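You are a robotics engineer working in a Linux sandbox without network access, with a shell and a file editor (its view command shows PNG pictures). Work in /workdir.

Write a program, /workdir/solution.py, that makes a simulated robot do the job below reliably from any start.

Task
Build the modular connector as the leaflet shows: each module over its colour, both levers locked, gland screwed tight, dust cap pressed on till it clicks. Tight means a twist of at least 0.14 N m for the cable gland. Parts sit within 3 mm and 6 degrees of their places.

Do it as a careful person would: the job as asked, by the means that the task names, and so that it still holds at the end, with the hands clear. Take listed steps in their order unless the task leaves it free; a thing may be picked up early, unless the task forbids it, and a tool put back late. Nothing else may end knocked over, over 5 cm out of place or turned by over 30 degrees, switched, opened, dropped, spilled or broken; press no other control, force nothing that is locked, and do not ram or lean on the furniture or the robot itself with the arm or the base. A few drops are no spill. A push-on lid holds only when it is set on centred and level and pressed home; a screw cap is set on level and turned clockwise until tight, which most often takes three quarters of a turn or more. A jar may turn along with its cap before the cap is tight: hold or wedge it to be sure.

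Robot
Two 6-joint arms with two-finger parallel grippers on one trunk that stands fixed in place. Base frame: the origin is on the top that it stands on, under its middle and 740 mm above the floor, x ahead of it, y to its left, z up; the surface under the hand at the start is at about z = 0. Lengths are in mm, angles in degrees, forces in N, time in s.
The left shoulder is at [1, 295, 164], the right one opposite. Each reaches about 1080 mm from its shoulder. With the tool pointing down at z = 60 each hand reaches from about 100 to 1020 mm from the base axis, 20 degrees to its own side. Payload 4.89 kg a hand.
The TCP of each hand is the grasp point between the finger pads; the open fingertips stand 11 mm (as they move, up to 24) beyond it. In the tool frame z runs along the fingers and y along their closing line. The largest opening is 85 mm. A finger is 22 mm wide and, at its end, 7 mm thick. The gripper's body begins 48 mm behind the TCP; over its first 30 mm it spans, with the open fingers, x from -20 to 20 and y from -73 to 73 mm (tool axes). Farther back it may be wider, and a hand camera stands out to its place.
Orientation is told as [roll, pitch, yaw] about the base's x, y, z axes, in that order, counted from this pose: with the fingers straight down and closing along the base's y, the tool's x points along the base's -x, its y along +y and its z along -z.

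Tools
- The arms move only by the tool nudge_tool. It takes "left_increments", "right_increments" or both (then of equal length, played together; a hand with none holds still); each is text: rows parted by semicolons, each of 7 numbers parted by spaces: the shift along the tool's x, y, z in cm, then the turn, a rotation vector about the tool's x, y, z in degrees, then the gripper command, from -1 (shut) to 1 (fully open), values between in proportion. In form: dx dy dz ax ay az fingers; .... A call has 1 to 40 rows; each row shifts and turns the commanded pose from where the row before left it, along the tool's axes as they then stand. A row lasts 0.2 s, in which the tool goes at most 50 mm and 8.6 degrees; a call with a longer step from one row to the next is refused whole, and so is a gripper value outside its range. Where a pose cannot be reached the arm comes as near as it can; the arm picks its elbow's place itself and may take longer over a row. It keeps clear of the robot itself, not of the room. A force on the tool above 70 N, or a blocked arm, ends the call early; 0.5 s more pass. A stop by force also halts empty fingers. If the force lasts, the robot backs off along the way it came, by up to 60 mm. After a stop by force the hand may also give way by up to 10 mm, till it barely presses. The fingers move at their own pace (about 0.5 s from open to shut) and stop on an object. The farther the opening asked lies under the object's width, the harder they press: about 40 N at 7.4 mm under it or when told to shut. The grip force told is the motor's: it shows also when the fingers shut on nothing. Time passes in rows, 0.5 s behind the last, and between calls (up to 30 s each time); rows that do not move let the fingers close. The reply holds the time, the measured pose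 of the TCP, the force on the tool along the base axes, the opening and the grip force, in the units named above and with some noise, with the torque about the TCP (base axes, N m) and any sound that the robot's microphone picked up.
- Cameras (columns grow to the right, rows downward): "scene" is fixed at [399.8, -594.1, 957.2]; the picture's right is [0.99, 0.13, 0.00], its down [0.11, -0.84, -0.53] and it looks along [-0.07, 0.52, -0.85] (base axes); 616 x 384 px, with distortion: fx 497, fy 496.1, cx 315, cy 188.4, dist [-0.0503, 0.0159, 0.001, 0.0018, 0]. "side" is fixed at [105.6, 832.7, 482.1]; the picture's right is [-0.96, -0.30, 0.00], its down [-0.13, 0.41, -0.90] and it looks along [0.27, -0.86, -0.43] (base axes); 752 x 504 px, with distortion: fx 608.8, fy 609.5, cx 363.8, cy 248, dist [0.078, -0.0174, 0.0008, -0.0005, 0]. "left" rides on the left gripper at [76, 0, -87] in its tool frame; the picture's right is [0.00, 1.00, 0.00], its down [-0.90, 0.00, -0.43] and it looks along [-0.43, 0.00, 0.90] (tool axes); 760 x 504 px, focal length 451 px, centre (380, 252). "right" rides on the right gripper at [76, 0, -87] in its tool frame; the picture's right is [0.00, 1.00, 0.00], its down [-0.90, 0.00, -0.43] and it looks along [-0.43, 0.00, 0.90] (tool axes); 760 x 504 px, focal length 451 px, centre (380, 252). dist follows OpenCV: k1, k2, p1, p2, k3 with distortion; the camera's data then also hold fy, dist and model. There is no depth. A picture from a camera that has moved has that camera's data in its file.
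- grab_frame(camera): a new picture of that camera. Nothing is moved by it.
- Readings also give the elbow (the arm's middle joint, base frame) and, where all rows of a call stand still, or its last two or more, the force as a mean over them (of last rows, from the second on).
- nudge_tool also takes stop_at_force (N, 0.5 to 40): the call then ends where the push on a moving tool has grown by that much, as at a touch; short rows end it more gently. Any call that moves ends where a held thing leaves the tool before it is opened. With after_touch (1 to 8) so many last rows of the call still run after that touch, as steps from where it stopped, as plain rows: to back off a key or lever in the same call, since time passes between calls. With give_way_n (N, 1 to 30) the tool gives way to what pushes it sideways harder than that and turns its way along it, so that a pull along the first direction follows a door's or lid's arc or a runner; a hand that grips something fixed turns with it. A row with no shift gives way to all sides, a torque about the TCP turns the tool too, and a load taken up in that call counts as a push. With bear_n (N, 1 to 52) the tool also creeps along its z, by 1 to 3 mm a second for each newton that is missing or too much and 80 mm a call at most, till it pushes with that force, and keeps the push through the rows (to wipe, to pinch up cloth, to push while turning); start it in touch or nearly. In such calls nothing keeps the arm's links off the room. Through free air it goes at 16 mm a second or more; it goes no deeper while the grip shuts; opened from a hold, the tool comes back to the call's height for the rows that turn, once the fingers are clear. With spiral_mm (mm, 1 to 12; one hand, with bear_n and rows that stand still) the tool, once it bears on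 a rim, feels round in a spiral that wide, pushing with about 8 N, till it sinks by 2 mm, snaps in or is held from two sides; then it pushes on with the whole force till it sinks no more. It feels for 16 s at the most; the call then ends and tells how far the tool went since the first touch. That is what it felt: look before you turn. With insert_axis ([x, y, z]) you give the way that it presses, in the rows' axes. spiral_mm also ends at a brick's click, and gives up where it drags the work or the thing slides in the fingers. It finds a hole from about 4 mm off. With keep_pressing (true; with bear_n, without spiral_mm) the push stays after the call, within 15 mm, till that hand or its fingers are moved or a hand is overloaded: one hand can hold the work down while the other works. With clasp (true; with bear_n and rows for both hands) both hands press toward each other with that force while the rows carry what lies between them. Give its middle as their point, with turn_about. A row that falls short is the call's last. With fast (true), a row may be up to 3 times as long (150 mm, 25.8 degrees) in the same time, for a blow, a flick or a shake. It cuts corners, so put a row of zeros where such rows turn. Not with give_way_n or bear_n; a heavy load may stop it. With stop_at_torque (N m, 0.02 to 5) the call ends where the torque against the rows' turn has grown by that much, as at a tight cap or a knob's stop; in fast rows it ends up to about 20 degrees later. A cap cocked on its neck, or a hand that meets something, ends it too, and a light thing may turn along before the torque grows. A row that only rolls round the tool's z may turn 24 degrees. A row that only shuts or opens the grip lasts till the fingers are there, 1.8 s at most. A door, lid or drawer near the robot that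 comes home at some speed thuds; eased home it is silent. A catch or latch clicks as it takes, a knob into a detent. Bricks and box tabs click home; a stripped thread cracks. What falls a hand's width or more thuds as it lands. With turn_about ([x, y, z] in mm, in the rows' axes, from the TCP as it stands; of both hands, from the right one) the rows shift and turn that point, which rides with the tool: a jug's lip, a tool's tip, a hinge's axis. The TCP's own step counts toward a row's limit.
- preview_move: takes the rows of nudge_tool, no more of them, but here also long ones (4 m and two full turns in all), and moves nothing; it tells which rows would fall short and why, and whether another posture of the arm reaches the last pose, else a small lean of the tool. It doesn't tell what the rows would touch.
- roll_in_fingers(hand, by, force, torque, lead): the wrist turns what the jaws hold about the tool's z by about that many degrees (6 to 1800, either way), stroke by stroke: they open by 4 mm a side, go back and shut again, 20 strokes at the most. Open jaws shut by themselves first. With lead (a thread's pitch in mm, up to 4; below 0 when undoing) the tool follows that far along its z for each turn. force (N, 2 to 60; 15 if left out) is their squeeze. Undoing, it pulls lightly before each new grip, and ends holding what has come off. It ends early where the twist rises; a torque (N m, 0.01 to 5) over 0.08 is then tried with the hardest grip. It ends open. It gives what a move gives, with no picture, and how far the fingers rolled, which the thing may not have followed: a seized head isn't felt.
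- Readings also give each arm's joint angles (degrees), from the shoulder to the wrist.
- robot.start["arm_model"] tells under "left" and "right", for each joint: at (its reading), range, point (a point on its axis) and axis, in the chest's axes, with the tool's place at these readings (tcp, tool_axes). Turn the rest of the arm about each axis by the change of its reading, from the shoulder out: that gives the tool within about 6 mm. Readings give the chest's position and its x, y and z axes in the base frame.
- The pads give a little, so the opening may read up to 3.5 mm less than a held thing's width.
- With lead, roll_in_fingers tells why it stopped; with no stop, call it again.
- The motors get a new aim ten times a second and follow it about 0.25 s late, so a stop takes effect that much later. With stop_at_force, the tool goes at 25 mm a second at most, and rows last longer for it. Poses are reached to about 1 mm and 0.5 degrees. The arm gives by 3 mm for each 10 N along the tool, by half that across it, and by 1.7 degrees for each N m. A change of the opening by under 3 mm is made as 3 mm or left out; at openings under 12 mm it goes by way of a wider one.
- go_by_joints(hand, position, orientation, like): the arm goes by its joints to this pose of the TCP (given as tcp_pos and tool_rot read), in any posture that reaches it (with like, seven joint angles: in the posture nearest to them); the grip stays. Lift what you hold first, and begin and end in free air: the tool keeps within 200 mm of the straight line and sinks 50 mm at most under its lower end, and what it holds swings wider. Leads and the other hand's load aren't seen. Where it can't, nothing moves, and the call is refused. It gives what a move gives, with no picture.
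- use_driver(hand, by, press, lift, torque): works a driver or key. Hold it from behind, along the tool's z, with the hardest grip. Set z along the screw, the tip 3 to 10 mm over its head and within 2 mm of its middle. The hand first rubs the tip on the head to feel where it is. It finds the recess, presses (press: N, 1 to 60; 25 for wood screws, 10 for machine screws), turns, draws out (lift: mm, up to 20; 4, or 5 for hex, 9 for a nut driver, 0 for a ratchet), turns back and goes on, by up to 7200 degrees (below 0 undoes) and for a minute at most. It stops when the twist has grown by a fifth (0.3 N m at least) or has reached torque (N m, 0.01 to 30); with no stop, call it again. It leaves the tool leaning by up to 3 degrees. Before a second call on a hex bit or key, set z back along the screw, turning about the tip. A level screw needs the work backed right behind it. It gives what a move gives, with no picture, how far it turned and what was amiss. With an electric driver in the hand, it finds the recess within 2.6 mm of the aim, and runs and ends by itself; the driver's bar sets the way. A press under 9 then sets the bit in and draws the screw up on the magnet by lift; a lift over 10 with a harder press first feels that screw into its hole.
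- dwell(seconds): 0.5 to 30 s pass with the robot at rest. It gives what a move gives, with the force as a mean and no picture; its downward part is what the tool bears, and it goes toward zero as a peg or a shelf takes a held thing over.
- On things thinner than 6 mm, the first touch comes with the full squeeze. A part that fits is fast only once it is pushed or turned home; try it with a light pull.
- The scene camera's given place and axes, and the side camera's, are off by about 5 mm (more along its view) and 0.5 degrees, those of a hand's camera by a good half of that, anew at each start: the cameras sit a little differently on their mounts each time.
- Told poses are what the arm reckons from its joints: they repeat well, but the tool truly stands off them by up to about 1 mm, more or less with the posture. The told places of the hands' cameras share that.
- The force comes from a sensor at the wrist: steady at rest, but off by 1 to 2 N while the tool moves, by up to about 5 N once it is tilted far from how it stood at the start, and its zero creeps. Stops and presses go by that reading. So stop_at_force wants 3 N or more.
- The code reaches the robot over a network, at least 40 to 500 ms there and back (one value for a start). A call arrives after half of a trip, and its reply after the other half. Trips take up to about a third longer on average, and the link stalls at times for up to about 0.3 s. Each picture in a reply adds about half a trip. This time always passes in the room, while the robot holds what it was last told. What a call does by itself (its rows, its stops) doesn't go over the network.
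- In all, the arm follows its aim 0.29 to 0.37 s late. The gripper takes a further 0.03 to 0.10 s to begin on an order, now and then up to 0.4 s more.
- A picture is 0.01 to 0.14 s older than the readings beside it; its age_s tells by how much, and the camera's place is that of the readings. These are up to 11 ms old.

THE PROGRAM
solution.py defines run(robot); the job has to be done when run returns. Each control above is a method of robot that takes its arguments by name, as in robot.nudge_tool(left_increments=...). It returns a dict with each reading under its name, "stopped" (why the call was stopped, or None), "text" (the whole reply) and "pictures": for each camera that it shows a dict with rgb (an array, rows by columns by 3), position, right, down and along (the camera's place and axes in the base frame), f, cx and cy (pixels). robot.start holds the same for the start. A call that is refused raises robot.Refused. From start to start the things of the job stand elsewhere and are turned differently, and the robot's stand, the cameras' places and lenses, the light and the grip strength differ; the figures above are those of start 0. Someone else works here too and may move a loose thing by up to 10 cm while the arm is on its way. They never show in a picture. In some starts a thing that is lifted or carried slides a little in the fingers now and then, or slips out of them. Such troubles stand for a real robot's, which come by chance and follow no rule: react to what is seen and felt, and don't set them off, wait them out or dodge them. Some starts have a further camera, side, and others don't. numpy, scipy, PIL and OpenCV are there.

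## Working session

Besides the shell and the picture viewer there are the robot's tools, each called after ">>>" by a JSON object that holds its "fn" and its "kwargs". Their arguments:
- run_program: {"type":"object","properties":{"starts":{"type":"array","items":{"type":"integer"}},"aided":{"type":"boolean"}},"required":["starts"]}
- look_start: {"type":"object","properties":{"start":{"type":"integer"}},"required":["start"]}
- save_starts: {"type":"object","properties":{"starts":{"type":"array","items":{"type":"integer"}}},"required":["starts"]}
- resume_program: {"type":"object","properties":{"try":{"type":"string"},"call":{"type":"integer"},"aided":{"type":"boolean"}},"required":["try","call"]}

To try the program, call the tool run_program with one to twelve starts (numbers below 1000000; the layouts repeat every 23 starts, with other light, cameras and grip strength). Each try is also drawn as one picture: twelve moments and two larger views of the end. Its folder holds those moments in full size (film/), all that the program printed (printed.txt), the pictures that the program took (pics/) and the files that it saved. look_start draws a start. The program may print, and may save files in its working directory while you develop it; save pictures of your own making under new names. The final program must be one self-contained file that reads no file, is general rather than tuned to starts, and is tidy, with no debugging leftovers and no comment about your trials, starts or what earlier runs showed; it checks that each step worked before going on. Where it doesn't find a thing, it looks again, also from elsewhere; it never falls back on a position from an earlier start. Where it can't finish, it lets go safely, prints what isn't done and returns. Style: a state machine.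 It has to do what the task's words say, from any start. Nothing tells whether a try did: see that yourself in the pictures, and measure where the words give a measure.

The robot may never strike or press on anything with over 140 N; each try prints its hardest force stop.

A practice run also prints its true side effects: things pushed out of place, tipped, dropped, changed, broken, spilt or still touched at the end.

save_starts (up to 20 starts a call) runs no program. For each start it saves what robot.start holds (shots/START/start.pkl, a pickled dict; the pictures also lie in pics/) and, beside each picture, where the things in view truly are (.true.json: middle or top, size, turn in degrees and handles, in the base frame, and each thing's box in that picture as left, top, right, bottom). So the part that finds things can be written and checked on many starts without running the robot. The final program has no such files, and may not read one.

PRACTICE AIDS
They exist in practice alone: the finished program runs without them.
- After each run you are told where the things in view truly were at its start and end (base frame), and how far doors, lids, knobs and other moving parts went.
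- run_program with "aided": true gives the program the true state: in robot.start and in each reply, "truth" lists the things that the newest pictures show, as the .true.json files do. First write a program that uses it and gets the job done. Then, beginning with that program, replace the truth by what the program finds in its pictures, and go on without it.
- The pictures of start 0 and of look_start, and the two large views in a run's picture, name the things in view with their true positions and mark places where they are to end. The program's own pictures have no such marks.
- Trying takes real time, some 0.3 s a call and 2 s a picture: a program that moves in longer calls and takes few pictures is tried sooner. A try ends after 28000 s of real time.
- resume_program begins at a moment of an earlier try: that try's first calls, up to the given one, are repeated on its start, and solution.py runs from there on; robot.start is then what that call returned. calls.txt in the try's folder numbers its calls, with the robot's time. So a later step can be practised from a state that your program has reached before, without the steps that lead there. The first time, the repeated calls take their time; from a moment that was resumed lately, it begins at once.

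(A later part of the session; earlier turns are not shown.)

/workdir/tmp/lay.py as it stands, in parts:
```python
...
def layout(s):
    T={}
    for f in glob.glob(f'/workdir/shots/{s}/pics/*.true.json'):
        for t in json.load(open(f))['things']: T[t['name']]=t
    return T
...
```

View /workdir/tmp/m.png

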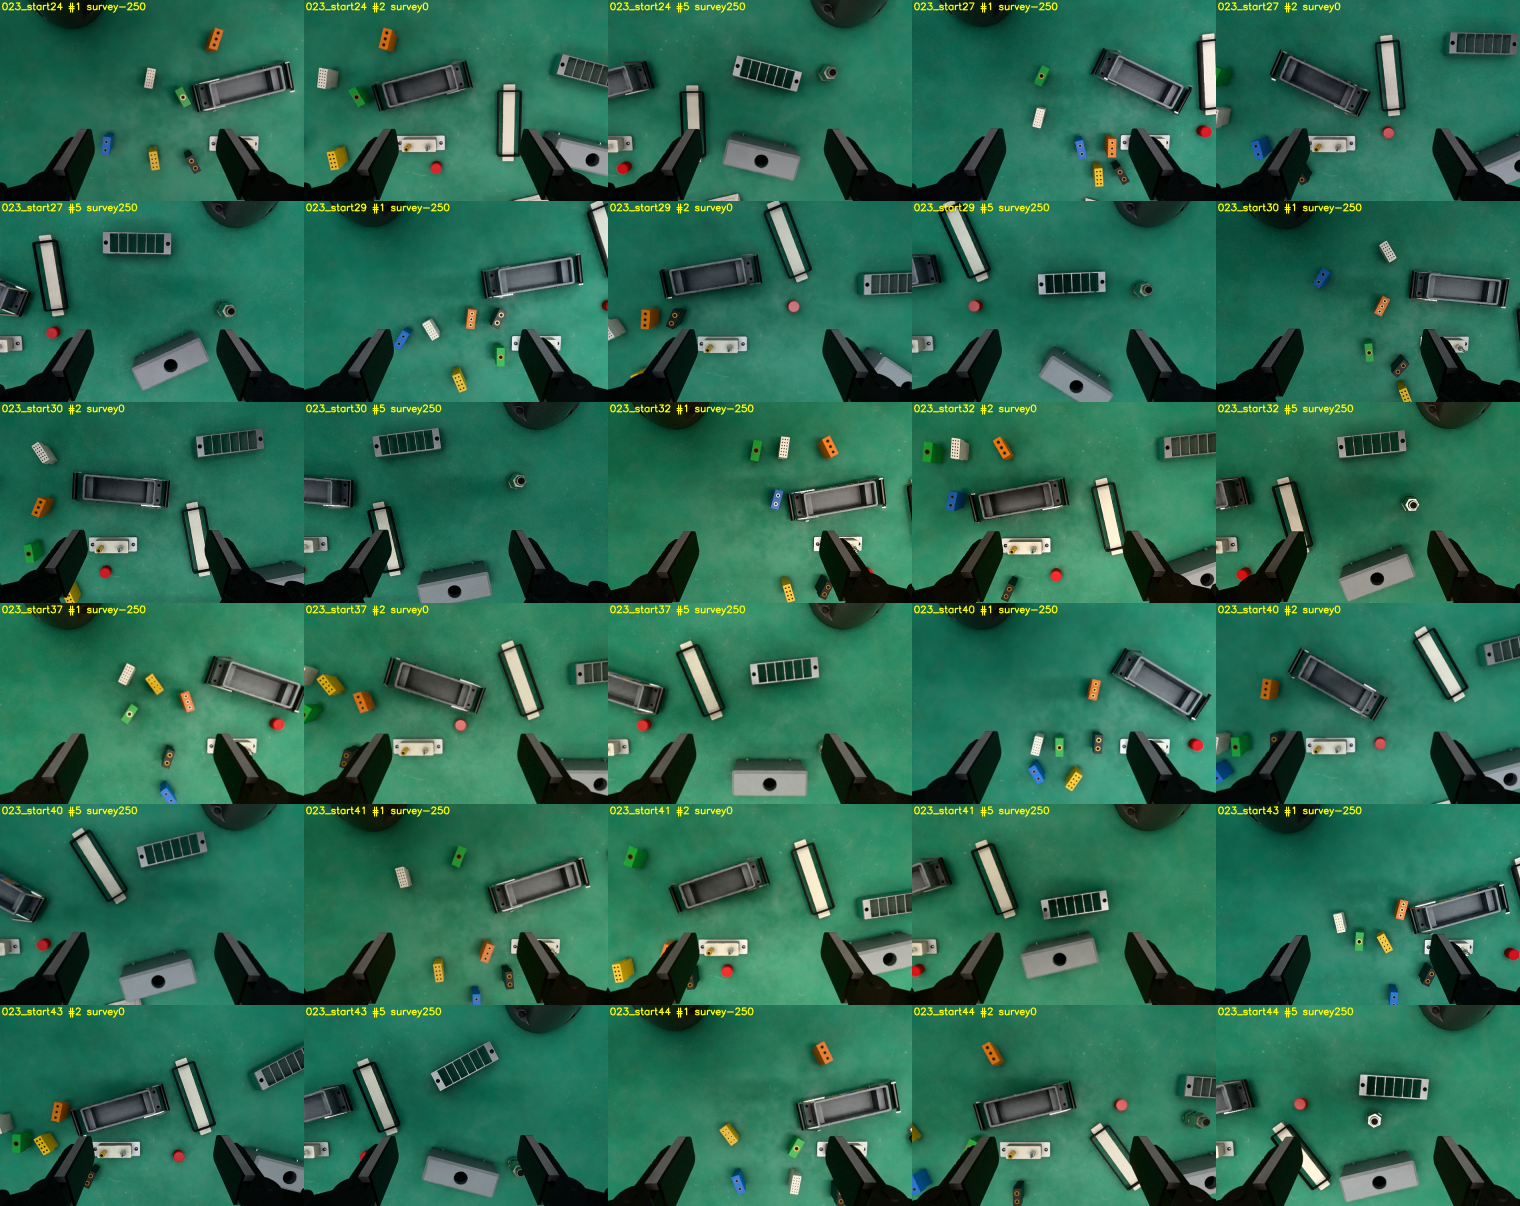

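```bash
cd /workdir && ls -la . src dev tmp && cat src/a_geometry.py && cat src/d_hand.py
```

```text
.:
total 48
drwxr-xr-x  9 agent agent  4096 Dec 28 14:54 .
drwxr-xr-x 22 root  root   4096 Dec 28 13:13 ..
drwxr-xr-x  2 agent agent  4096 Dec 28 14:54 dev
drwxr-xr-x  2 agent agent  4096 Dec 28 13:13 pics
drwxr-xr-x 34 agent agent  4096 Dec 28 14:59 runs
drwxr-xr-x 25 agent agent  4096 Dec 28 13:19 shots
-rw-r--r--  1 agent agent 10198 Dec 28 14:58 solution.py
drwxr-xr-x  2 agent agent  4096 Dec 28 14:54 src
drwxr-xr-x  3 agent agent  4096 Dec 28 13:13 start0
drwxr-xr-x  2 agent agent  4096 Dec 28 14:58 tmp

dev:
total 100
drwxr-xr-x 2 agent agent 4096 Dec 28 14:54 .
drwxr-xr-x 9 agent agent 4096 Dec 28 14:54 ..
-rw-r--r-- 1 agent agent 1367 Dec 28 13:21 e1.py
-rw-r--r-- 1 agent agent 1020 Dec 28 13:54 e10.py
-rw-r--r-- 1 agent agent 1169 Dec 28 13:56 e11.py
-rw-r--r-- 1 agent agent 1419 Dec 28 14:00 e12.py
-rw-r--r-- 1 agent agent 1217 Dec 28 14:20 e13.py
-rw-r--r-- 1 agent agent 1801 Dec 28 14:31 e14.py
-rw-r--r-- 1 agent agent  493 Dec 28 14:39 e15.py
-rw-r--r-- 1 agent agent 1470 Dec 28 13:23 e2.py
-rw-r--r-- 1 agent agent 2175 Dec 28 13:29 e3.py
-rw-r--r-- 1 agent agent 2081 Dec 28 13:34 e4.py
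-rw-r--r-- 1 agent agent  960 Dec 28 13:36 e5.py
-rw-r--r-- 1 agent agent 1126 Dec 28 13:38 e6.py
-rw-r--r-- 1 agent agent 2788 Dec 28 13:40 e7.py
-rw-r--r-- 1 agent agent  598 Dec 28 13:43 e8.py
-rw-r--r-- 1 agent agent 1352 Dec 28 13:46 e9.py
-rw-r--r-- 1 agent agent 2265 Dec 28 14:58 gather1.py
-rw-r--r-- 1 agent agent 2370 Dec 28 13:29 lib0.py
-rw-r--r-- 1 agent agent 4614 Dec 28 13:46 lib1.py
-rw-r--r-- 1 agent agent 3299 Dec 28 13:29 vis0.py
-rw-r--r-- 1 agent agent 4756 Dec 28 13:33 vis1.py
-rw-r--r-- 1 agent agent 3618 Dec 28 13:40 vis2.py

src:
total 20
drwxr-xr-x 2 agent agent 4096 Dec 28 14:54 .
drwxr-xr-x 9 agent agent 4096 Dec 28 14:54 ..
-rw-r--r-- 1 agent agent 1701 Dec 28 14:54 a_geometry.py
-rw-r--r-- 1 agent agent 6232 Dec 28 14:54 d_hand.py

tmp:
total 11164
drwxr-xr-x 2 agent agent    4096 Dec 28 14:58 .
drwxr-xr-x 9 agent agent    4096 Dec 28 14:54 ..
-rw-r--r-- 1 agent agent 1289120 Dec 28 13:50 a.png
-rw-r--r-- 1 agent agent 3865538 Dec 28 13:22 b.png
-rw-r--r-- 1 agent agent    2335 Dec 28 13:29 ba1.py
-rw-r--r-- 1 agent agent     737 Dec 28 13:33 ba2.py
-rw-r--r-- 1 agent agent    1594 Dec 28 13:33 ba3.py
-rw-r--r-- 1 agent agent     913 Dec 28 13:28 c1.py
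-rw-r--r-- 1 agent agent     788 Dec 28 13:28 crop.py
-rw-r--r-- 1 agent agent    1397 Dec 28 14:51 lay.py
-rw-r--r-- 1 agent agent 2603391 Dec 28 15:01 m.png
-rw-r--r-- 1 agent agent 3255073 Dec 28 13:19 m1.png
-rw-r--r-- 1 agent agent  356977 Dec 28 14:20 m2.png
-rw-r--r-- 1 agent agent     576 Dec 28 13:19 mont.py
-rw-r--r-- 1 agent agent     339 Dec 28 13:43 rec.py
-rw-r--r-- 1 agent agent     910 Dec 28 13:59 side.py
-rw-r--r-- 1 agent agent     593 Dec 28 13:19 tab.py
-rw-r--r-- 1 agent agent     869 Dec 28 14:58 views.py
"""Builds the modular connector with two arms, guided by the hand cameras.

Lengths are in mm, angles in degrees, forces in N. A pose is a 4 x 4 matrix in the base frame.
A part's own frame lies in the middle of its foot, with z up.
"""
from dataclasses import dataclass
from itertools import product

import cv2
import numpy as np
from scipy.ndimage import gaussian_filter1d
from scipy.optimize import least_squares
from scipy.spatial.transform import Rotation

# ---------------------------------------------------------------- geometry

inv = np.linalg.inv
norm = np.linalg.norm
DOWN = np.diag([-1.0, 1.0, -1.0, 1.0])


def pose(x=0.0, y=0.0, z=0.0, rx=0.0, ry=0.0, rz=0.0):
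    """A shift, and turns about the fixed x, y and z axes in that order."""
    matrix = np.eye(4)
    matrix[:3, :3] = Rotation.from_euler("xyz", [rx, ry, rz], degrees=True).as_matrix()
    matrix[:3, 3] = x, y, z
    return matrix


def carry(matrix, points):
    return np.asarray(points) @ matrix[:3, :3].T + matrix[:3, 3]


def wrap(angle, period=360.0):
    return (angle + period / 2) % period - period / 2


def yaw_of(matrix):
    return np.degrees(np.arctan2(-matrix[0, 1], matrix[1, 1]))


def rotvec(matrix):
    return Rotation.from_matrix(matrix[:3, :3]).as_rotvec(degrees=True)


def at_height(matrix, z):
    return pose(z=z - matrix[2, 3]) @ matrix


def tool(x, y, z, yaw=0.0, lean=0.0):
    """Fingers down; a positive lean takes the wrist to the camera's side."""
    return pose(x, y, z, rz=yaw) @ DOWN @ pose(ry=-lean)


def fingertip(opening):
    """How far the fingertips stand beyond the TCP."""
    return float(np.interp(opening, [11, 17, 30, 43, 64, 85], [23.8, 24, 23.2, 21.7, 17.6, 10.4]))


# ---------------------------------------------------------------- the arms

class Setback(Exception):
    """A step did not work out and has to be taken up anew."""


class Hand:
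    """One arm with its gripper and camera. Moves are planned from the measured pose."""

    def __init__(self, robot, readings, name):
        self.robot, self.readings, self.name = robot, readings, name
        self.side = 1 if name == "left" else -1
        self.opening = 85.0
        self.mount = np.zeros(6)
        self.calibrated = False
        self.random = np.random.default_rng(0)

    def read(self, key):
        return np.array(self.readings[f"{self.name}_{key}"], float)

    @property
    def pose(self):
        return pose(*self.read("tcp_pos"), *self.read("tool_rot")) @ DOWN

    @property
    def width(self):
        return float(self.read("gripper_width"))

    def look(self):
        picture = self.robot.grab_frame(camera=self.name)["pictures"][self.name]
        return View(picture, self.pose, self.mount, self.width)

    def wrist_yaw(self, target):
        """The tool's yaw, unwrapped to the turn that the last joint allows there, and that joint's angle."""
        x, y, _ = carry(target, [0, 0, -242])
        ahead, across = x - 60, 420 - self.side * y
        swing = np.degrees(np.arctan2(across, ahead) - np.arcsin(min(1, 133 / np.hypot(ahead, across))))
        joint = wrap(yaw_of(target) + self.side * swing)
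        return joint - self.side * swing, joint

    def rows(self, way, step, turn, start=None):
        here = self.pose if start is None else start
        fingers = np.clip((self.opening - 42.7) / 42.5, -1, 1)
        rows = []
        for goal in way:
            spin = self.wrist_yaw(goal)[0] - self.wrist_yaw(here)[0]
            rest = rotvec(inv(pose(rz=spin) @ here) @ goal)
            shift = goal[:3, 3] - here[:3, 3]
            count = int(np.ceil(max(norm(shift) / step, (abs(spin) + norm(rest)) / turn, 1)))
            first = here
            for share in np.arange(1, count + 1) / count:
                there = pose(rz=share * spin) @ first
                there[:3, :3] = there[:3, :3] @ Rotation.from_rotvec(share * rest, degrees=True).as_matrix()
                there[:3, 3] = first[:3, 3] + share * shift
                change = inv(here) @ there
                rows.append([*change[:3, 3] / 10, *rotvec(change), fingers])
                here = there
        return rows

    def as_text(self, rows):
        return {f"{self.name}_increments": ";".join(" ".join(f"{v:.4f}" for v in row) for row in rows)}

    def send(self, rows, **options):
        """Plays rows and returns the last reply; 'short' in it says that the arm could not follow."""
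        for first in range(0, len(rows), 40):
            reply = self.robot.nudge_tool(**self.as_text(rows[first:first + 40]), **options)
            self.readings.update(reply)
            reply["short"] = any("out of reach" in key for key in reply)
            if reply["stopped"] or reply["short"]:
                break
        return reply

    def go(self, *way, step=45, turn=8.4, start=None, **options):
        return self.send(self.rows(way, step, turn, start), **options)

    def reaches(self, *way):
        rows = self.rows(way, 120, 40)
        return len(rows) <= 40 and "every row is in reach" in self.robot.preview_move(**self.as_text(rows))["text"]

    def grip(self, opening):
        self.opening = opening
        return self.go(self.pose, self.pose)

    def route(self, goal, height, *then):
        """A way up, across at that height and down to the goal, from which the arm also reaches the further poses."""
        here = self.pose
        up, over = (at_height(end, max(height, end[2, 3])) for end in (here, goal))
        halfway = (self.wrist_yaw(here)[0] + self.wrist_yaw(goal)[0]) / 2
        hub = tool(350, (here[1, 3] + goal[1, 3]) / 3, height + 30, halfway)
        for way in ([up, over, goal], [up, hub, over, goal]):
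            if self.reaches(*way, *then):
                return way
        return None

    def travel(self, goal, height):
        way = self.route(goal, height)
        if way is None:
            raise Setback(f"the {self.name} arm finds no way")
        reply = self.go(*way)
        if reply["stopped"] or norm(self.pose[:3, 3] - goal[:3, 3]) > 15:
            raise Setback(f"the {self.name} arm was stopped on its way")

    def settle(self, goal, points, within=0.25):
        """Comes at the goal from changing sides till the given points of the tool stand right over their places."""
        command, misses = self.pose, []
        aim = goal
        for attempt in range(12):
            x, y = self.random.uniform(2, 3.5, 2) * self.random.choice([-1, 1], 2)
            rx, ry = self.random.normal(0, 0.5, 2)
            rz = self.random.uniform(1, 2) * self.random.choice([-1, 1])
            reply = self.go(aim @ pose(x, y, -3, rx, ry, rz), aim, start=command)
            if reply["stopped"] or reply["short"]:
                raise Setback(f"the {self.name} arm cannot settle")
            if norm((carry(self.pose, points) - carry(goal, points))[:, :2], axis=1).max() < within + 0.025 * attempt:
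                break
            command = aim
            miss = inv(aim) @ self.pose
            misses.append([*miss[:3, 3], *rotvec(miss)])
            aim = goal @ inv(pose(*np.sum(misses, axis=0) / (len(misses) + 0.5)))

    def lower(self, depth, force=5, step=3):
        """Straight down till that depth or a touch."""
        return self.go(pose(z=-depth) @ self.pose, step=step, stop_at_force=force)

    def lift(self, height, step=25):
        return self.go(pose(z=height) @ self.pose, step=step)

    def stand_by(self, height):
        """To the arm's own side of the bench."""
        waiting = tool(350, self.side * 230, 260, -self.side * 20)
        if self.pose[2, 3] > 500:
            self.go(tool(400, self.side * 200, 520, -self.side * 10), waiting)
        else:
            self.travel(waiting, height)

    def park(self):
        """High and drawn in, which frees the whole bench for the other arm."""
        self.go(tool(400, self.side * 200, 520, -self.side * 10), tool(227, self.side * 106, 620, -self.side * 40))
```

```bash
cd /workdir && cat dev/gather1.py && cat tmp/views.py && cat tmp/lay.py
```

```text
import pickle
def log(*a): print(*a,file=open('log.txt','a'))
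class View:
    def __init__(s,picture,tool,mount,width): s.d=dict(pic=picture,tool=tool,width=width)
def run(robot):
    rd=dict(robot.start); L,R=Hand(robot,rd,'left'),Hand(robot,rd,'right'); truth={}; out=[]
    def snap(H,tag):
        r=robot.grab_frame(camera=H.name); p=dict(r['pictures'][H.name]); p['png']=cv2.imencode('.png',p.pop('rgb'))[1]
        for t in r['truth']: truth[t['name']]=t
        out.append(dict(tag=tag,hand=H.name,pic=p,tool=H.pose,width=H.width,truth=r['truth'])); pickle.dump(out,open('views.pkl','wb'))
    for H in(L,R):
        up=at_height(H.pose,400); r=H.go(up,tool(400,H.side*230,400)); log(H.name,r['stopped'],r['short'])
    L.park()
    for x,y in((420,-250),(290,-250),(290,0),(420,0),(420,250),(290,250)):
        R.travel(tool(x,y,270,0,-20),235); snap(R,f'survey{y}')
    log(sorted(truth))
    def visit(H,n,flips,zg,dx=0,leans=(0,)):
        t=truth.get(n)
        if t is None: log('MISSING',n); return
        P=pose(*t['centre'][:2],0,rz=t['yaw']); ok=[]
        for lean in leans:
            for f in flips:
                G=P@tool(dx,0,zg,f,lean); way=H.route(at_height(G,150),150,G)
                if way: ok.append((lean,f,len(way),G)); break
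            if ok: break
        log(n,t['centre'],t['yaw'],H.name,[o[:3] for o in ok])
        if not ok: return
        G=ok[0][3]; H.travel(at_height(G,150),150); snap(H,n+'/high')
        H.go(pose(z=45)@G); snap(H,n+'/low')
    A=(0,20,35,-20,-35)
    visit(R,'cable gland',[90-truth['cable gland']['yaw']+a for a in(0,-45,45,-90)],45,0,A); visit(R,'module frame',(180,0),40,0,A); visit(R,'connector hood',(180,0),56,0,A)
    visit(R,'profile gasket',(180,0),30,0,A); visit(R,'dust cap',(90,180),30,0,A); visit(R,'guide pin',(180,),50,0,A)
    t=truth['base housing']; B=pose(*t['centre'][:2],0,rz=t['yaw'])
    for i,(x,y,z,f,l) in enumerate(((-5,0,130,180,0),(0,-10,110,90,20),(0,0,200,90,0),(0,0,130,0,0),(0,0,130,-90,0),(0,80,150,180,0))):
        try: R.travel(B@tool(x,y,z,f,l),150); snap(R,f'cal{i}')
        except Setback as e: log('cal',i,e)
    R.stand_by(150); L.stand_by(150); R.park()
    for n in('power','pin','air','signal','control','earth'): visit(L,n+' module',(0,180),46,4,A)
import pickle,cv2,numpy as np,sys,glob
def load(d):
    V=pickle.load(open(d+'/views.pkl','rb'))
    for v in V: v['pic']['rgb']=cv2.imdecode(v['pic']['png'],1)
    return V
def tile(ims,cols,out='tmp/m.png',size=None):
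    if size: ims=[cv2.resize(i,size,interpolation=cv2.INTER_AREA) for i in ims]
    ims=list(ims)
    while len(ims)%cols: ims.append(ims[0]*0)
    cv2.imwrite(out,np.vstack([np.hstack(ims[i:i+cols]) for i in range(0,len(ims),cols)]))
if __name__=='__main__':
    ims=[]; pats=sys.argv[3].split(',')
    for d in sys.argv[4:]:
        for i,v in enumerate(load(d)):
            if any(p in v['tag'] or p==f'#{i}' for p in pats):
                im=v['pic']['rgb'][...,::-1].copy(); cv2.putText(im,f"{d.split('/')[-1]} #{i} {v['tag']}",(4,24),0,.8,(0,255,255),2); ims.append(im)
    w=int(sys.argv[2]); tile(ims,int(sys.argv[1]),size=(w,w*504//760))
import json,glob,pickle,numpy as np,cv2
def layout(s):
    T={}
    for f in glob.glob(f'/workdir/shots/{s}/pics/*.true.json'):
        for t in json.load(open(f))['things']: T[t['name']]=t
    return T
if __name__=='__main__':
    ims=[]; k=.27
    col={'power':(30,30,30),'pin m':(0,128,255),'air':(255,80,0),'signal':(255,255,255),'control':(0,255,255),'earth':(0,200,0),'dust':(0,0,255),'cable':(255,0,255)}
    for s in range(23):
        T=layout(s); im=np.full((int(720*k),int(1100*k),3),110,np.uint8); px=lambda p:(int((550-p[1])*k),int((720-p[0])*k))
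        for y in(-420,420): cv2.circle(im,px((60,y)),int(245*k),(140,140,140),1); cv2.circle(im,px((60,y)),int(75*k),(60,60,60),-1)
        for n,t in T.items():
            if 'size' not in t: continue
            a=np.radians(t['yaw']); R=np.array([[np.cos(a),-np.sin(a)],[np.sin(a),np.cos(a)]]); P=np.array([[1,1],[1,-1],[-1,-1],[-1,1]])*np.array(t['size'][:2])/2@R.T+t['centre'][:2]
            c=next((v for q,v in col.items() if n.startswith(q)),None)
            (cv2.fillPoly(im,[np.array([px(p) for p in P])],c) if c else cv2.polylines(im,[np.array([px(p) for p in P])],True,(220,220,220)))
        cv2.putText(im,str(s),(3,14),0,.5,(0,255,255)); ims.append(cv2.copyMakeBorder(im,1,1,1,1,0))
    while len(ims)%5: ims.append(ims[0]*0)
    cv2.imwrite('tmp/m.png',np.vstack([np.hstack(ims[i:i+5]) for i in range(0,len(ims),5)]))
```

```bash
cd /workdir && cat dev/vis2.py
```

```text
def rz(a):
    c,s=np.cos(np.radians(a)),np.sin(np.radians(a)); return np.array([[c,-s,0],[s,c,0],[0,0,1.]])
class View:
    def __init__(s,pic):
        s.rgb=pic['rgb']; s.img=pic['rgb'].astype(np.float32)
        u,_,v=np.linalg.svd(np.c_[pic['right'],pic['down'],pic['along']])
        s.R0=u@v; s.p0=np.array(pic['position'],float); s.f=pic['f']; s.c=np.array([pic['cx'],pic['cy']])-0.5
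        s.set(np.zeros(6))
    def set(s,m):
        s.p=s.p0+s.R0@m[:3]; s.R=s.R0@Rot.from_rotvec(m[3:6],degrees=True).as_matrix()
    def proj(s,X):
        Y=(X-s.p)@s.R; return Y[...,:2]/Y[...,2:]*s.f+s.c
    def plane(s,uv,z):
        uv=np.atleast_2d(uv); d=np.c_[(uv-s.c)/s.f,np.ones(len(uv))]@s.R.T
        return s.p+d*((z-s.p[2])/d[:,2:])
RED=np.array([1.,0,0]); GRN=np.array([0,1.,0]); ANY=np.zeros(3); GREY=np.ones(3)/3**.5
# columns: x y z | nx ny | zlow | pol(3)
def rect(L,W,z,pol,step=4,r=2,x=0,y=0,low=None,sgn=1):
    l,w=L/2,W/2; o=[]
    nl,nw=step if isinstance(step,tuple) else (max(2,int(L/step)),max(2,int(W/step)))
    for s in(-1,1):
        o+=[(x+a,y+s*w,z,0,s*sgn) for a in np.linspace(-l+r,l-r,nl)]+[(x+s*l,y+a,z,s*sgn,0) for a in np.linspace(-w+r,w-r,nw)]
    o=np.array(o); return np.c_[o,np.full(len(o),z if low is None else low),np.tile(pol,(len(o),1))]
def circ(D,z,pol,n=16,x=0,y=0,low=None,sgn=1):
    a=np.arange(n)*2*np.pi/n; return np.c_[x+D/2*np.cos(a),y+D/2*np.sin(a),np.full(n,z),sgn*np.cos(a),sgn*np.sin(a),np.full(n,z if low is None else low),np.tile(pol,(n,1))]
def place(M,p,v):
    R=rz(p[2]); X=M[:,:3]@R.T+[p[0],p[1],0]; N=np.c_[M[:,3:5],np.zeros(len(M))]@R.T
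    X[:,2]=np.where(((v.p-X)*N).sum(1)>0,M[:,5],M[:,2]); return X,N
def match(v,M,p,r):
    X,N=place(M,p,v); uv=v.proj(X); t=v.proj(X+0.1*np.cross(N,[0,0,1]))-uv; t/=np.linalg.norm(t,axis=1)[:,None]; n=np.c_[t[:,1],-t[:,0]]
    n*=np.sign(((v.proj(X+.1*N)-uv)*n).sum(1))[:,None]
    k=np.arange(-r-2,r+2.01,0.5); prof=0
    for o in (-1.2,0,1.2):
        q=((uv+o*t)[:,None]+k[None,:,None]*n[:,None]).astype(np.float32)
        prof=prof+cv2.remap(v.img,q[...,0],q[...,1],cv2.INTER_CUBIC,borderMode=cv2.BORDER_REPLICATE)/3
    G=gaussian_filter1d(prof,1.2,axis=1,order=1)*2; pol=M[:,6:9]
    g=np.where(pol.any(1)[:,None],np.maximum((G*pol[:,None]).sum(2),0),np.linalg.norm(G,axis=2))
    pk=(g[:,1:-1]>=g[:,:-2])&(g[:,1:-1]>g[:,2:])
    sc=np.where(pk&(abs(k[1:-1])<=r),np.sqrt(g[:,1:-1])*np.exp(-0.5*(k[1:-1]/(0.8*r))**2),0)
    i=sc.argmax(1)+1; a=np.arange(len(i)); l,m,h=g[a,i-1],g[a,i],g[a,i+1]
    d=k[i]+0.25*(l-h)/np.minimum(l-2*m+h,-1e-6)
    ok=(sc.max(1)>0)&(m>3)&(uv[:,0]>3)&(uv[:,1]>3)&(uv[:,0]<756)&(uv[:,1]<500)
    return uv+d[:,None]*n,n,m*ok
def single(v,M,p,rs=(3,2)):
    p=np.array(p[:3],float)
    for r in rs:
        q,n,g=match(v,M,p,r)
        p=least_squares(lambda p:((v.proj(place(M,p,v)[0])-q)*n).sum(1)[g>0],p,loss='cauchy',f_scale=max(.4,r/5)).x
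    return p
def frame(d): return np.vstack([rect(d[0],d[1],26,-RED,(30,10),3)]+[rect(d[2],d[3],26,RED,(4,8),2.5,x=(i-2.5)*d[4]) for i in range(6)]+[circ(d[5],26,RED,x=s*d[6]) for s in(-1,1)])
def base(d): return np.vstack([rect(d[0],d[1],34,-RED,(36,14),6),rect(d[2],d[3],34,RED,(36,14),4)])

FRAME=frame([129.87,38.8,16.14,35.68,17.4,8.34,59.31]); BASE=base([140.7,49.95,132.3,41.7])
GASKET=np.vstack([rect(141.2,50.1,12.9,GRN,(30,10),5,low=8.2),rect(133.7,42.5,12.9,GRN,(30,10),3,low=8.2,sgn=-1)])
HOOD=np.vstack([rect(141.3,50.25,53.5,-RED,(30,10),6),rect(134.7,41.15,57.7,ANY,(30,10),4),circ(25.5,57.7,RED,24)])
MODULE=rect(16.3,38.2,35,ANY,(8,18),2)
HOLDER=np.vstack([rect(70.1,26.1,22.3,-RED,(20,8),4),circ(5.5,43,RED,16,x=20)])
```

```bash
cd /workdir && cat dev/lib1.py && cat dev/e12.py dev/e13.py dev/e14.py dev/e15.py; python3 -c "
import sys; sys.path.insert(0,'tmp')
from lay import layout
for n,t in layout(0).items(): print(t)
"
```

```text
import numpy as np, cv2, pickle
from scipy.spatial.transform import Rotation as Rot
from scipy.optimize import least_squares
from scipy.ndimage import gaussian_filter1d
np.set_printoptions(precision=2,suppress=True,linewidth=170)
R0=np.diag([-1.,1.,-1.])
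def log(*a): print(*a,file=open('log.txt','a'))
def rpy(r,p,y): return Rot.from_euler('xyz',[r,p,y],degrees=True).as_matrix()@R0
def down(y): return rpy(0,0,y)
def tip(w): return np.interp(w,[0,11,17,30,43,64,85],[23.7,23.8,24,23.2,21.7,17.6,10.4])
UP=np.array([0,0,1.])
class X:
    def __init__(s,robot):
        s.r=robot; s.last={}; s.truth={}; s.upd(robot.start)
        if 'left_tcp_pos' not in s.last: s.upd(robot.dwell(seconds=.5))
        s.L=Hand(s,'left'); s.R=Hand(s,'right')
    def upd(s,r):
        s.last={**s.last,**r}
        for t in (r.get('truth') or []): s.truth[t['name']]=t
        return r
    def pose(s,n): t=s.truth[n]; return np.array([*t['centre'][:2],t['yaw']])
class Hand:
    def __init__(s,x,n):
        s.x=x; s.n=n; s.p,s.R=s.pose(); s.g=1. if x.last[n+'_grip_force']<5 else -1.
        s.m=np.array([-0.65,-1.9,2.,0.27,-0.25,0.19] if n=='left' else [-1.33,0.14,1.39,-0.13,0.16,-0.15])
    def pose(s): return np.array(s.x.last[s.n+'_tcp_pos'],float),rpy(*s.x.last[s.n+'_tool_rot'])
    def sync(s): s.p,s.R=s.pose()
    def rows(s,way,step=45,ang=8):
        p,R=s.p,s.R; out=[]
        for w in way:
            q,Q=np.array(w[0],float),w[1]
            if len(w)>2: s.g=float(np.clip((w[2]-42.7)/42.5,-1,1))
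            rv=Rot.from_matrix(R.T@Q).as_rotvec()
            n=max(1,int(np.ceil(max(np.linalg.norm(q-p)/step,np.degrees(np.linalg.norm(rv))/ang))))
            d=(q-p)/n; dR=Rot.from_rotvec(rv/n).as_matrix()
            for i in range(n): out.append([*(R.T@d/10),*np.degrees(rv/n),s.g]); R=R@dR
            p,R=q,Q
        s.p,s.R=p,R
        return out
    def send(s,rows,**k):
        for i in range(0,len(rows),40):
            r=s.x.upd(s.x.r.nudge_tool(**{s.n+'_increments':';'.join(' '.join(f'{v:.4f}' for v in x) for x in rows[i:i+40])},**k))
            extra={a:b for a,b in r.items() if not(a.startswith(('left_','right_','chest')) or 'joints allow' in a or 'stopped in' in a or a in('text','clock','truth','pictures','stopped'))}
            if extra: log('   EXTRA',extra)
            if r['stopped'] or any('reach' in a for a in extra) or 'bear_n' in k:
                if r['stopped']: log('   STOP',r['stopped'][:60])
                s.sync(); break
        return r
    def go(s,*way,step=45,ang=8,**k): return s.send(s.rows(way,step,ang),**k)
    def exact(s,p,R,below=40,half=20):
        p=np.array(p,float); rng=np.random.default_rng(0); E=[]; cp,cR=p.copy(),R
        P=np.array([[half,0,below],[-half,0,below]])
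        for i in range(12):
            a=rng.uniform(2,3.5,2)*rng.choice([-1,1],2); w=Rot.from_rotvec([*rng.normal(size=2)*.5,rng.choice([-1,1])*rng.uniform(1,2)],degrees=True).as_matrix()
            s.go((cp+[*a,3],w@cR),(cp,cR)); q,Q=s.pose()
            E.append(np.r_[q-cp,Rot.from_matrix(Q@cR.T).as_rotvec()])
            e=np.linalg.norm(((q+P@Q.T)-(p+P@R.T))[:,:2],axis=1).max()
            if e<.25+.025*i: break
            m=np.sum(E,0)/(len(E)+.5); cp=p-m[:3]; cR=Rot.from_rotvec(-m[3:]).as_matrix()@R
        s.p,s.R=p,R
        log('   exact',i,q-p,round(e,2),np.array(E)[:,:2].T.round(1).tolist())
    def grip(s,w): return s.go((s.p,s.R,w),(s.p,s.R))
    def by(s,d,**k): return s.go((s.p+d,s.R),**k)
    def show(s,tag=''):
        r=s.x.last; h=s.n
        log(tag,r['clock'],r[h+'_tcp_pos'],r[h+'_tool_rot'],'F',r[h+'_ft_force'],'T',r[h+'_wrist_torque'],'w',r[h+'_gripper_width'],r[h+'_grip_force'])
    def look(s,name=None):
        r=s.x.upd(s.x.r.grab_frame(camera=s.n)); v=View(r['pictures'][s.n]); p,R=s.pose()
        v.p0=p+R@[76,0,-87]; v.R0=R@Rot.from_euler('xyz',[-25.52,0,90],degrees=True).as_matrix(); v.set(s.m)
        if name:
            pickle.dump({'pic':r['pictures'][s.n],'truth':r.get('truth'),'read':{k:v for k,v in s.x.last.items() if k not in('pictures','truth')}},open(name+f'_{s.n[0]}0.pkl','wb'))
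            cv2.imwrite(name+'.png',v.rgb[...,::-1])
        return v
def at(p,x,y,z): return np.array([p[0],p[1],0])+rz(p[2])@[x,y,0]+z*UP
def lift(M,z): M=M.copy(); M[:,2]+=z; M[:,5]+=z; return M

def find(H,M,p,z,yaw,name=None):
    R=down(yaw); H.go((np.array([p[0],p[1],max(z,H.p[2])])+R@[-10,0,0],R),(np.array([p[0],p[1],z])+R@[-10,0,0],R))
    q=single(H.look(name),M,p,(6,4,2,2)); log('found',name,q,p); return q
def tr(x,*n):
    for k in n: t=x.truth[k]; log('   truth',k,t['centre'],t['yaw'],t['tilt'],t['foot_top_z'])
def tilted(yaw,t): return down(yaw)@Rot.from_euler('y',-t,degrees=True).as_matrix()
def run(robot):
    x=X(robot); L,R=x.L,x.R
    f=np.array([237.1,-81.0,-63.1])
    L.go((L.p+[0,0,60],down(-20)),((250,150,220),down(-63)))
    R.go(((400,-200,520),down(10)),((350,-250,300),down(60)),((300,-200,220),down(117)))
    for H,O,s in((L,R,-1),(R,L,1)):
        yo=f[2]+(180 if s<0 else 0); yh=f[2]+(0 if s<0 else 180)
        Q=tilted(yo,20); c=at(f,-s*10,0,98-16)-Q[:,2]*tip(50)
        O.go((c-Q[:,2]*70,Q,70)); O.go((c,Q),step=15); O.grip(0); O.show('hold')
        O.send(O.rows([(O.p,O.R)]*5),bear_n=25,keep_pressing=True); O.show('press')
        G=tilted(yh,15); P=lambda a: at(f,s*(45+50*np.cos(np.radians(a))),0,18+50*np.sin(np.radians(a)))-G[:,2]*(tip(60)-6)
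        H.go((P(-6)-G[:,2]*90,G,80)); H.look(f'l{s}_0'); H.go((P(-6),G),step=15); H.look(f'l{s}_1'); H.grip(0); H.show('grip')
        for a in range(-2,56,4):
            r=H.go((P(a),G),(P(a),G),(P(a),G)); H.show(f'a {a+6}'); log('       other',x.last[O.n+'_ft_force'],x.last[O.n+'_tcp_pos'])
            if a in(18,38): H.look(f'l{s}_a{a}')
            if np.linalg.norm(r[H.n+'_ft_force'])>38: break
        H.look(f'l{s}_2'); H.grip(80); H.go((H.p-G[:,2]*100,G)); H.look(f'l{s}_3'); tr(x,'base housing','connector hood'); log([t for k,t in x.truth.items() if 'lever' in k])
        O.grip(70); O.go((O.p-Q[:,2]*80,Q)); O.go((at(f,-s*130,0,200),Q))
def tilted(yaw,t): return down(yaw)@Rot.from_euler('y',-t,degrees=True).as_matrix()
def run(robot):
    x=X(robot); L,R=x.L,x.R; H=R
    L.go(((350,250,300),down(-40)),((400,200,520),down(-10)),((227,106,620),down(-40)))
    R.go(((300,-150,220),down(60)),((300,200,200),down(100)))
    g=find(H,circ(13.5,46.5,GRN,32),(258,354,0),120,115,'gland'); g[2]=115
    G=down(115); zg=22+tip(28)
    H.go((at(g,0,0,zg+40),G,50)); H.exact(at(g,0,0,zg+30),G); H.by([0,0,-30],step=10); H.look('gl0'); H.grip(0); H.show('gripped'); H.look('gl1')
    H.by([0,0,130],step=20); H.show('lifted'); tr(x,'cable gland')
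    f=np.array([238,-83.5,-63]); G=down(27); H.go((at(f,0,0,190),G),step=30)
    f=single(H.look('hood_on'),lift(HOOD,40),f,(6,4,2,2)); log(f)
    G=down(110); H.go((at(f,0,0,zg+110),G)); H.exact(at(f,0,0,zg+106),G); H.look('gl2')
    r=H.by([0,0,-25],step=3,stop_at_force=5); H.show(f'touch {zg}'); H.look('gl3'); tr(x,'cable gland','connector hood')
    for i in range(14):
        r=H.send([[0,0,0,0,0,5,-1]]*4+[[0,0,0,0,0,0,-1]]*3,bear_n=15,stop_at_torque=.3); H.show(f'turn {i}'); 
        if i%3==2: H.look(f'gt{i}'); tr(x,'cable gland','connector hood')
        if r['stopped']: log(r['text'][-400:]); break
def run(robot):
    x=X(robot); L,R=x.L,x.R; H=R
    H.g=(48-42.7)/42.5
    for i in range(3):
        r=x.upd(robot.roll_in_fingers(hand='right',by=720,force=30,torque=.3,lead=1.5)); H.show('roll'); log(r['text'].split('chest axes')[1]); H.sync(); H.g=(r['right_gripper_width']-42.7)/42.5
        H.look(f'r{i+1}'); tr(x,'cable gland','connector hood','base housing')
        if r['fingers rolled']<700: break
    H.grip(0); H.show('regrip')
    for i in range(8):
        r=H.send([[0,0,0,0,0,2,-1]]*1+[[0,0,0,0,0,0,-1]]*4); H.show(f'turn {i}')
        if abs(r['right_wrist_torque'][2])>.35: break
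    H.look('r9'); tr(x,'cable gland','connector hood','base housing')
    H.grip(60); H.by([0,0,70]); H.sync()
    H.go(((330,20,210),down(0)))
    c=find(H,circ(24,14.5,-RED,32),(336,26,0),100,0,'cap'); c[2]=0
    G=down(0); zg=5+tip(24)
    H.go((at(c,0,0,zg+40),G,45)); H.exact(at(c,0,0,zg+20),G); H.by([0,0,-20],step=10); H.grip(0); H.show('gripped')
    H.by([0,0,170],step=20); H.show('lifted'); tr(x,'dust cap')
    g=np.array([*x.pose('cable gland')[:2],0]); G=down(27); H.go((at(g,0,0,215)+G@[-25,0,0],G),step=30)
    g=single(H.look('gl_on'),circ(13.5,135.5,GRN,32),g,(6,4,2,2)); log(g)
    H.go((at(g,0,0,zg+150),G)); H.exact(at(g,0,0,zg+145),G); H.look('c2')
    r=H.by([0,0,-25],step=3,stop_at_force=5); H.show(f'touch {zg}'); H.look('c3'); tr(x,'cable gland','dust cap')
    H.grip(45); H.by([0,0,20]); H.grip(0); H.by([0,0,-20],step=3,stop_at_force=5); H.show('top')
    for n in (10,15,20,25,30,40,48):
        r=H.send([[0,0,0,0,0,0,-1]]*6,bear_n=n); H.show(f'press {n}')
    x.upd(robot.dwell(seconds=1)); H.show('after'); H.grip(0); H.show('zero rows')
    H.look('c4'); tr(x,'cable gland','dust cap')
    H.by([0,0,60]); H.show('up'); H.look('c5'); tr(x,'cable gland','dust cap')
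def run(robot):
    x=X(robot); L,R=x.L,x.R; H=R
    H.g=(48-42.7)/42.5
    H.go((H.p+[0,0,4],down(46+90))); H.grip(0); H.show('grip')
    Z=[0,0,0,0,0,0,-1]
    r=H.send([Z]*3+[[0,0,0,0,0,10,-1]]*9+[Z]*3,bear_n=20,stop_at_torque=.2); H.show('turn')
    for i in range(40):
        r=H.send([[0,0,0,0,0,3,-1]]+[Z]*3,bear_n=20); H.show(f'turn {i}')
        if abs(r['right_wrist_torque'][2])>.2: H.look(); tr(x,'cable gland','base housing')
        if x.truth['base housing']['yaw']<-70: break
{'name': 'base housing', 'centre': [238.0, -80.0, 17.0], 'size': [168.0, 50.0, 34.0], 'yaw': -64.0, 'tilt': 0, 'foot_top_z': [0.0, 34.0]}
{'name': 'module frame', 'centre': [275.0, 238.0, 13.0], 'size': [132.0, 41.0, 26.0], 'yaw': -96.0, 'tilt': 0, 'foot_top_z': [0.0, 26.0]}
{'name': 'guide pin', 'centre': [375.0, -60.0, 29.0], 'size': [11.0, 11.0, 45.0], 'yaw': -90.0, 'tilt': 0, 'foot_top_z': [6.0, 51.0]}
{'name': 'guide bush', 'centre': [375.0, -100.0, 25.0], 'size': [11.0, 11.0, 37.0], 'yaw': -90.0, 'tilt': 0, 'foot_top_z': [6.0, 43.0]}
{'name': 'power module', 'centre': [381.0, -190.0, 18.0], 'size': [16.0, 38.0, 35.0], 'yaw': -110.0, 'tilt': 0, 'foot_top_z': [0.0, 35.0]}
{'name': 'pin module', 'centre': [240.0, -255.0, 18.0], 'size': [16.0, 38.0, 35.0], 'yaw': -104.0, 'tilt': 0, 'foot_top_z': [0.0, 35.0]}
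{'name': 'air module', 'centre': [242.0, -341.0, 18.0], 'size': [16.0, 38.0, 35.0], 'yaw': -83.0, 'tilt': 0, 'foot_top_z': [0.0, 35.0]}
{'name': 'signal module', 'centre': [177.0, -339.0, 18.0], 'size': [16.0, 38.0, 35.0], 'yaw': -58.0, 'tilt': 0, 'foot_top_z': [0.0, 35.0]}
{'name': 'control module', 'centre': [306.0, -308.0, 18.0], 'size': [16.0, 38.0, 35.0], 'yaw': -86.0, 'tilt': 0, 'foot_top_z': [0.0, 35.0]}
{'name': 'earth module', 'centre': [355.0, -244.0, 18.0], 'size': [16.0, 38.0, 35.0], 'yaw': -89.0, 'tilt': 0, 'foot_top_z': [0.0, 35.0]}
{'name': 'profile gasket', 'centre': [304.0, 118.0, 11.0], 'size': [141.0, 50.0, 6.0], 'yaw': -10.0, 'tilt': 0, 'foot_top_z': [8.0, 14.0]}
{'name': 'connector hood', 'centre': [421.0, 249.0, 29.0], 'size': [141.0, 58.0, 58.0], 'yaw': -68.0, 'tilt': 0, 'foot_top_z': [0.0, 58.0], 'box': [571, 0, 649, 20]}
{'name': 'cable gland', 'centre': [258.0, 354.0, 23.0], 'size': [30.0, 35.0, 46.0], 'yaw': -65.0, 'tilt': 0, 'foot_top_z': [0.0, 47.0]}
{'name': 'dust cap', 'centre': [336.0, 26.0, 7.0], 'size': [24.0, 24.0, 14.0], 'yaw': -87.0, 'tilt': 0, 'foot_top_z': [0.0, 15.0]}
{'name': 'leaflet', 'centre': [641.0, -18.0, 133.0], 'size': [420.0, 193.0, 265.0], 'yaw': -103.0, 'tilt': 0, 'foot_top_z': [0.0, 265.0], 'box': [0, 61, 602, 504]}
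{'name': 'parts carton', 'centre': [695.0, -420.0, 75.0], 'size': [280.0, 200.0, 150.0], 'yaw': -92.0, 'tilt': 0, 'foot_top_z': [0.0, 150.0]}
```

```bash
cd /workdir && python3 tmp/views.py 3 660 'survey' runs/023_start24
```

```text
(no output)
```

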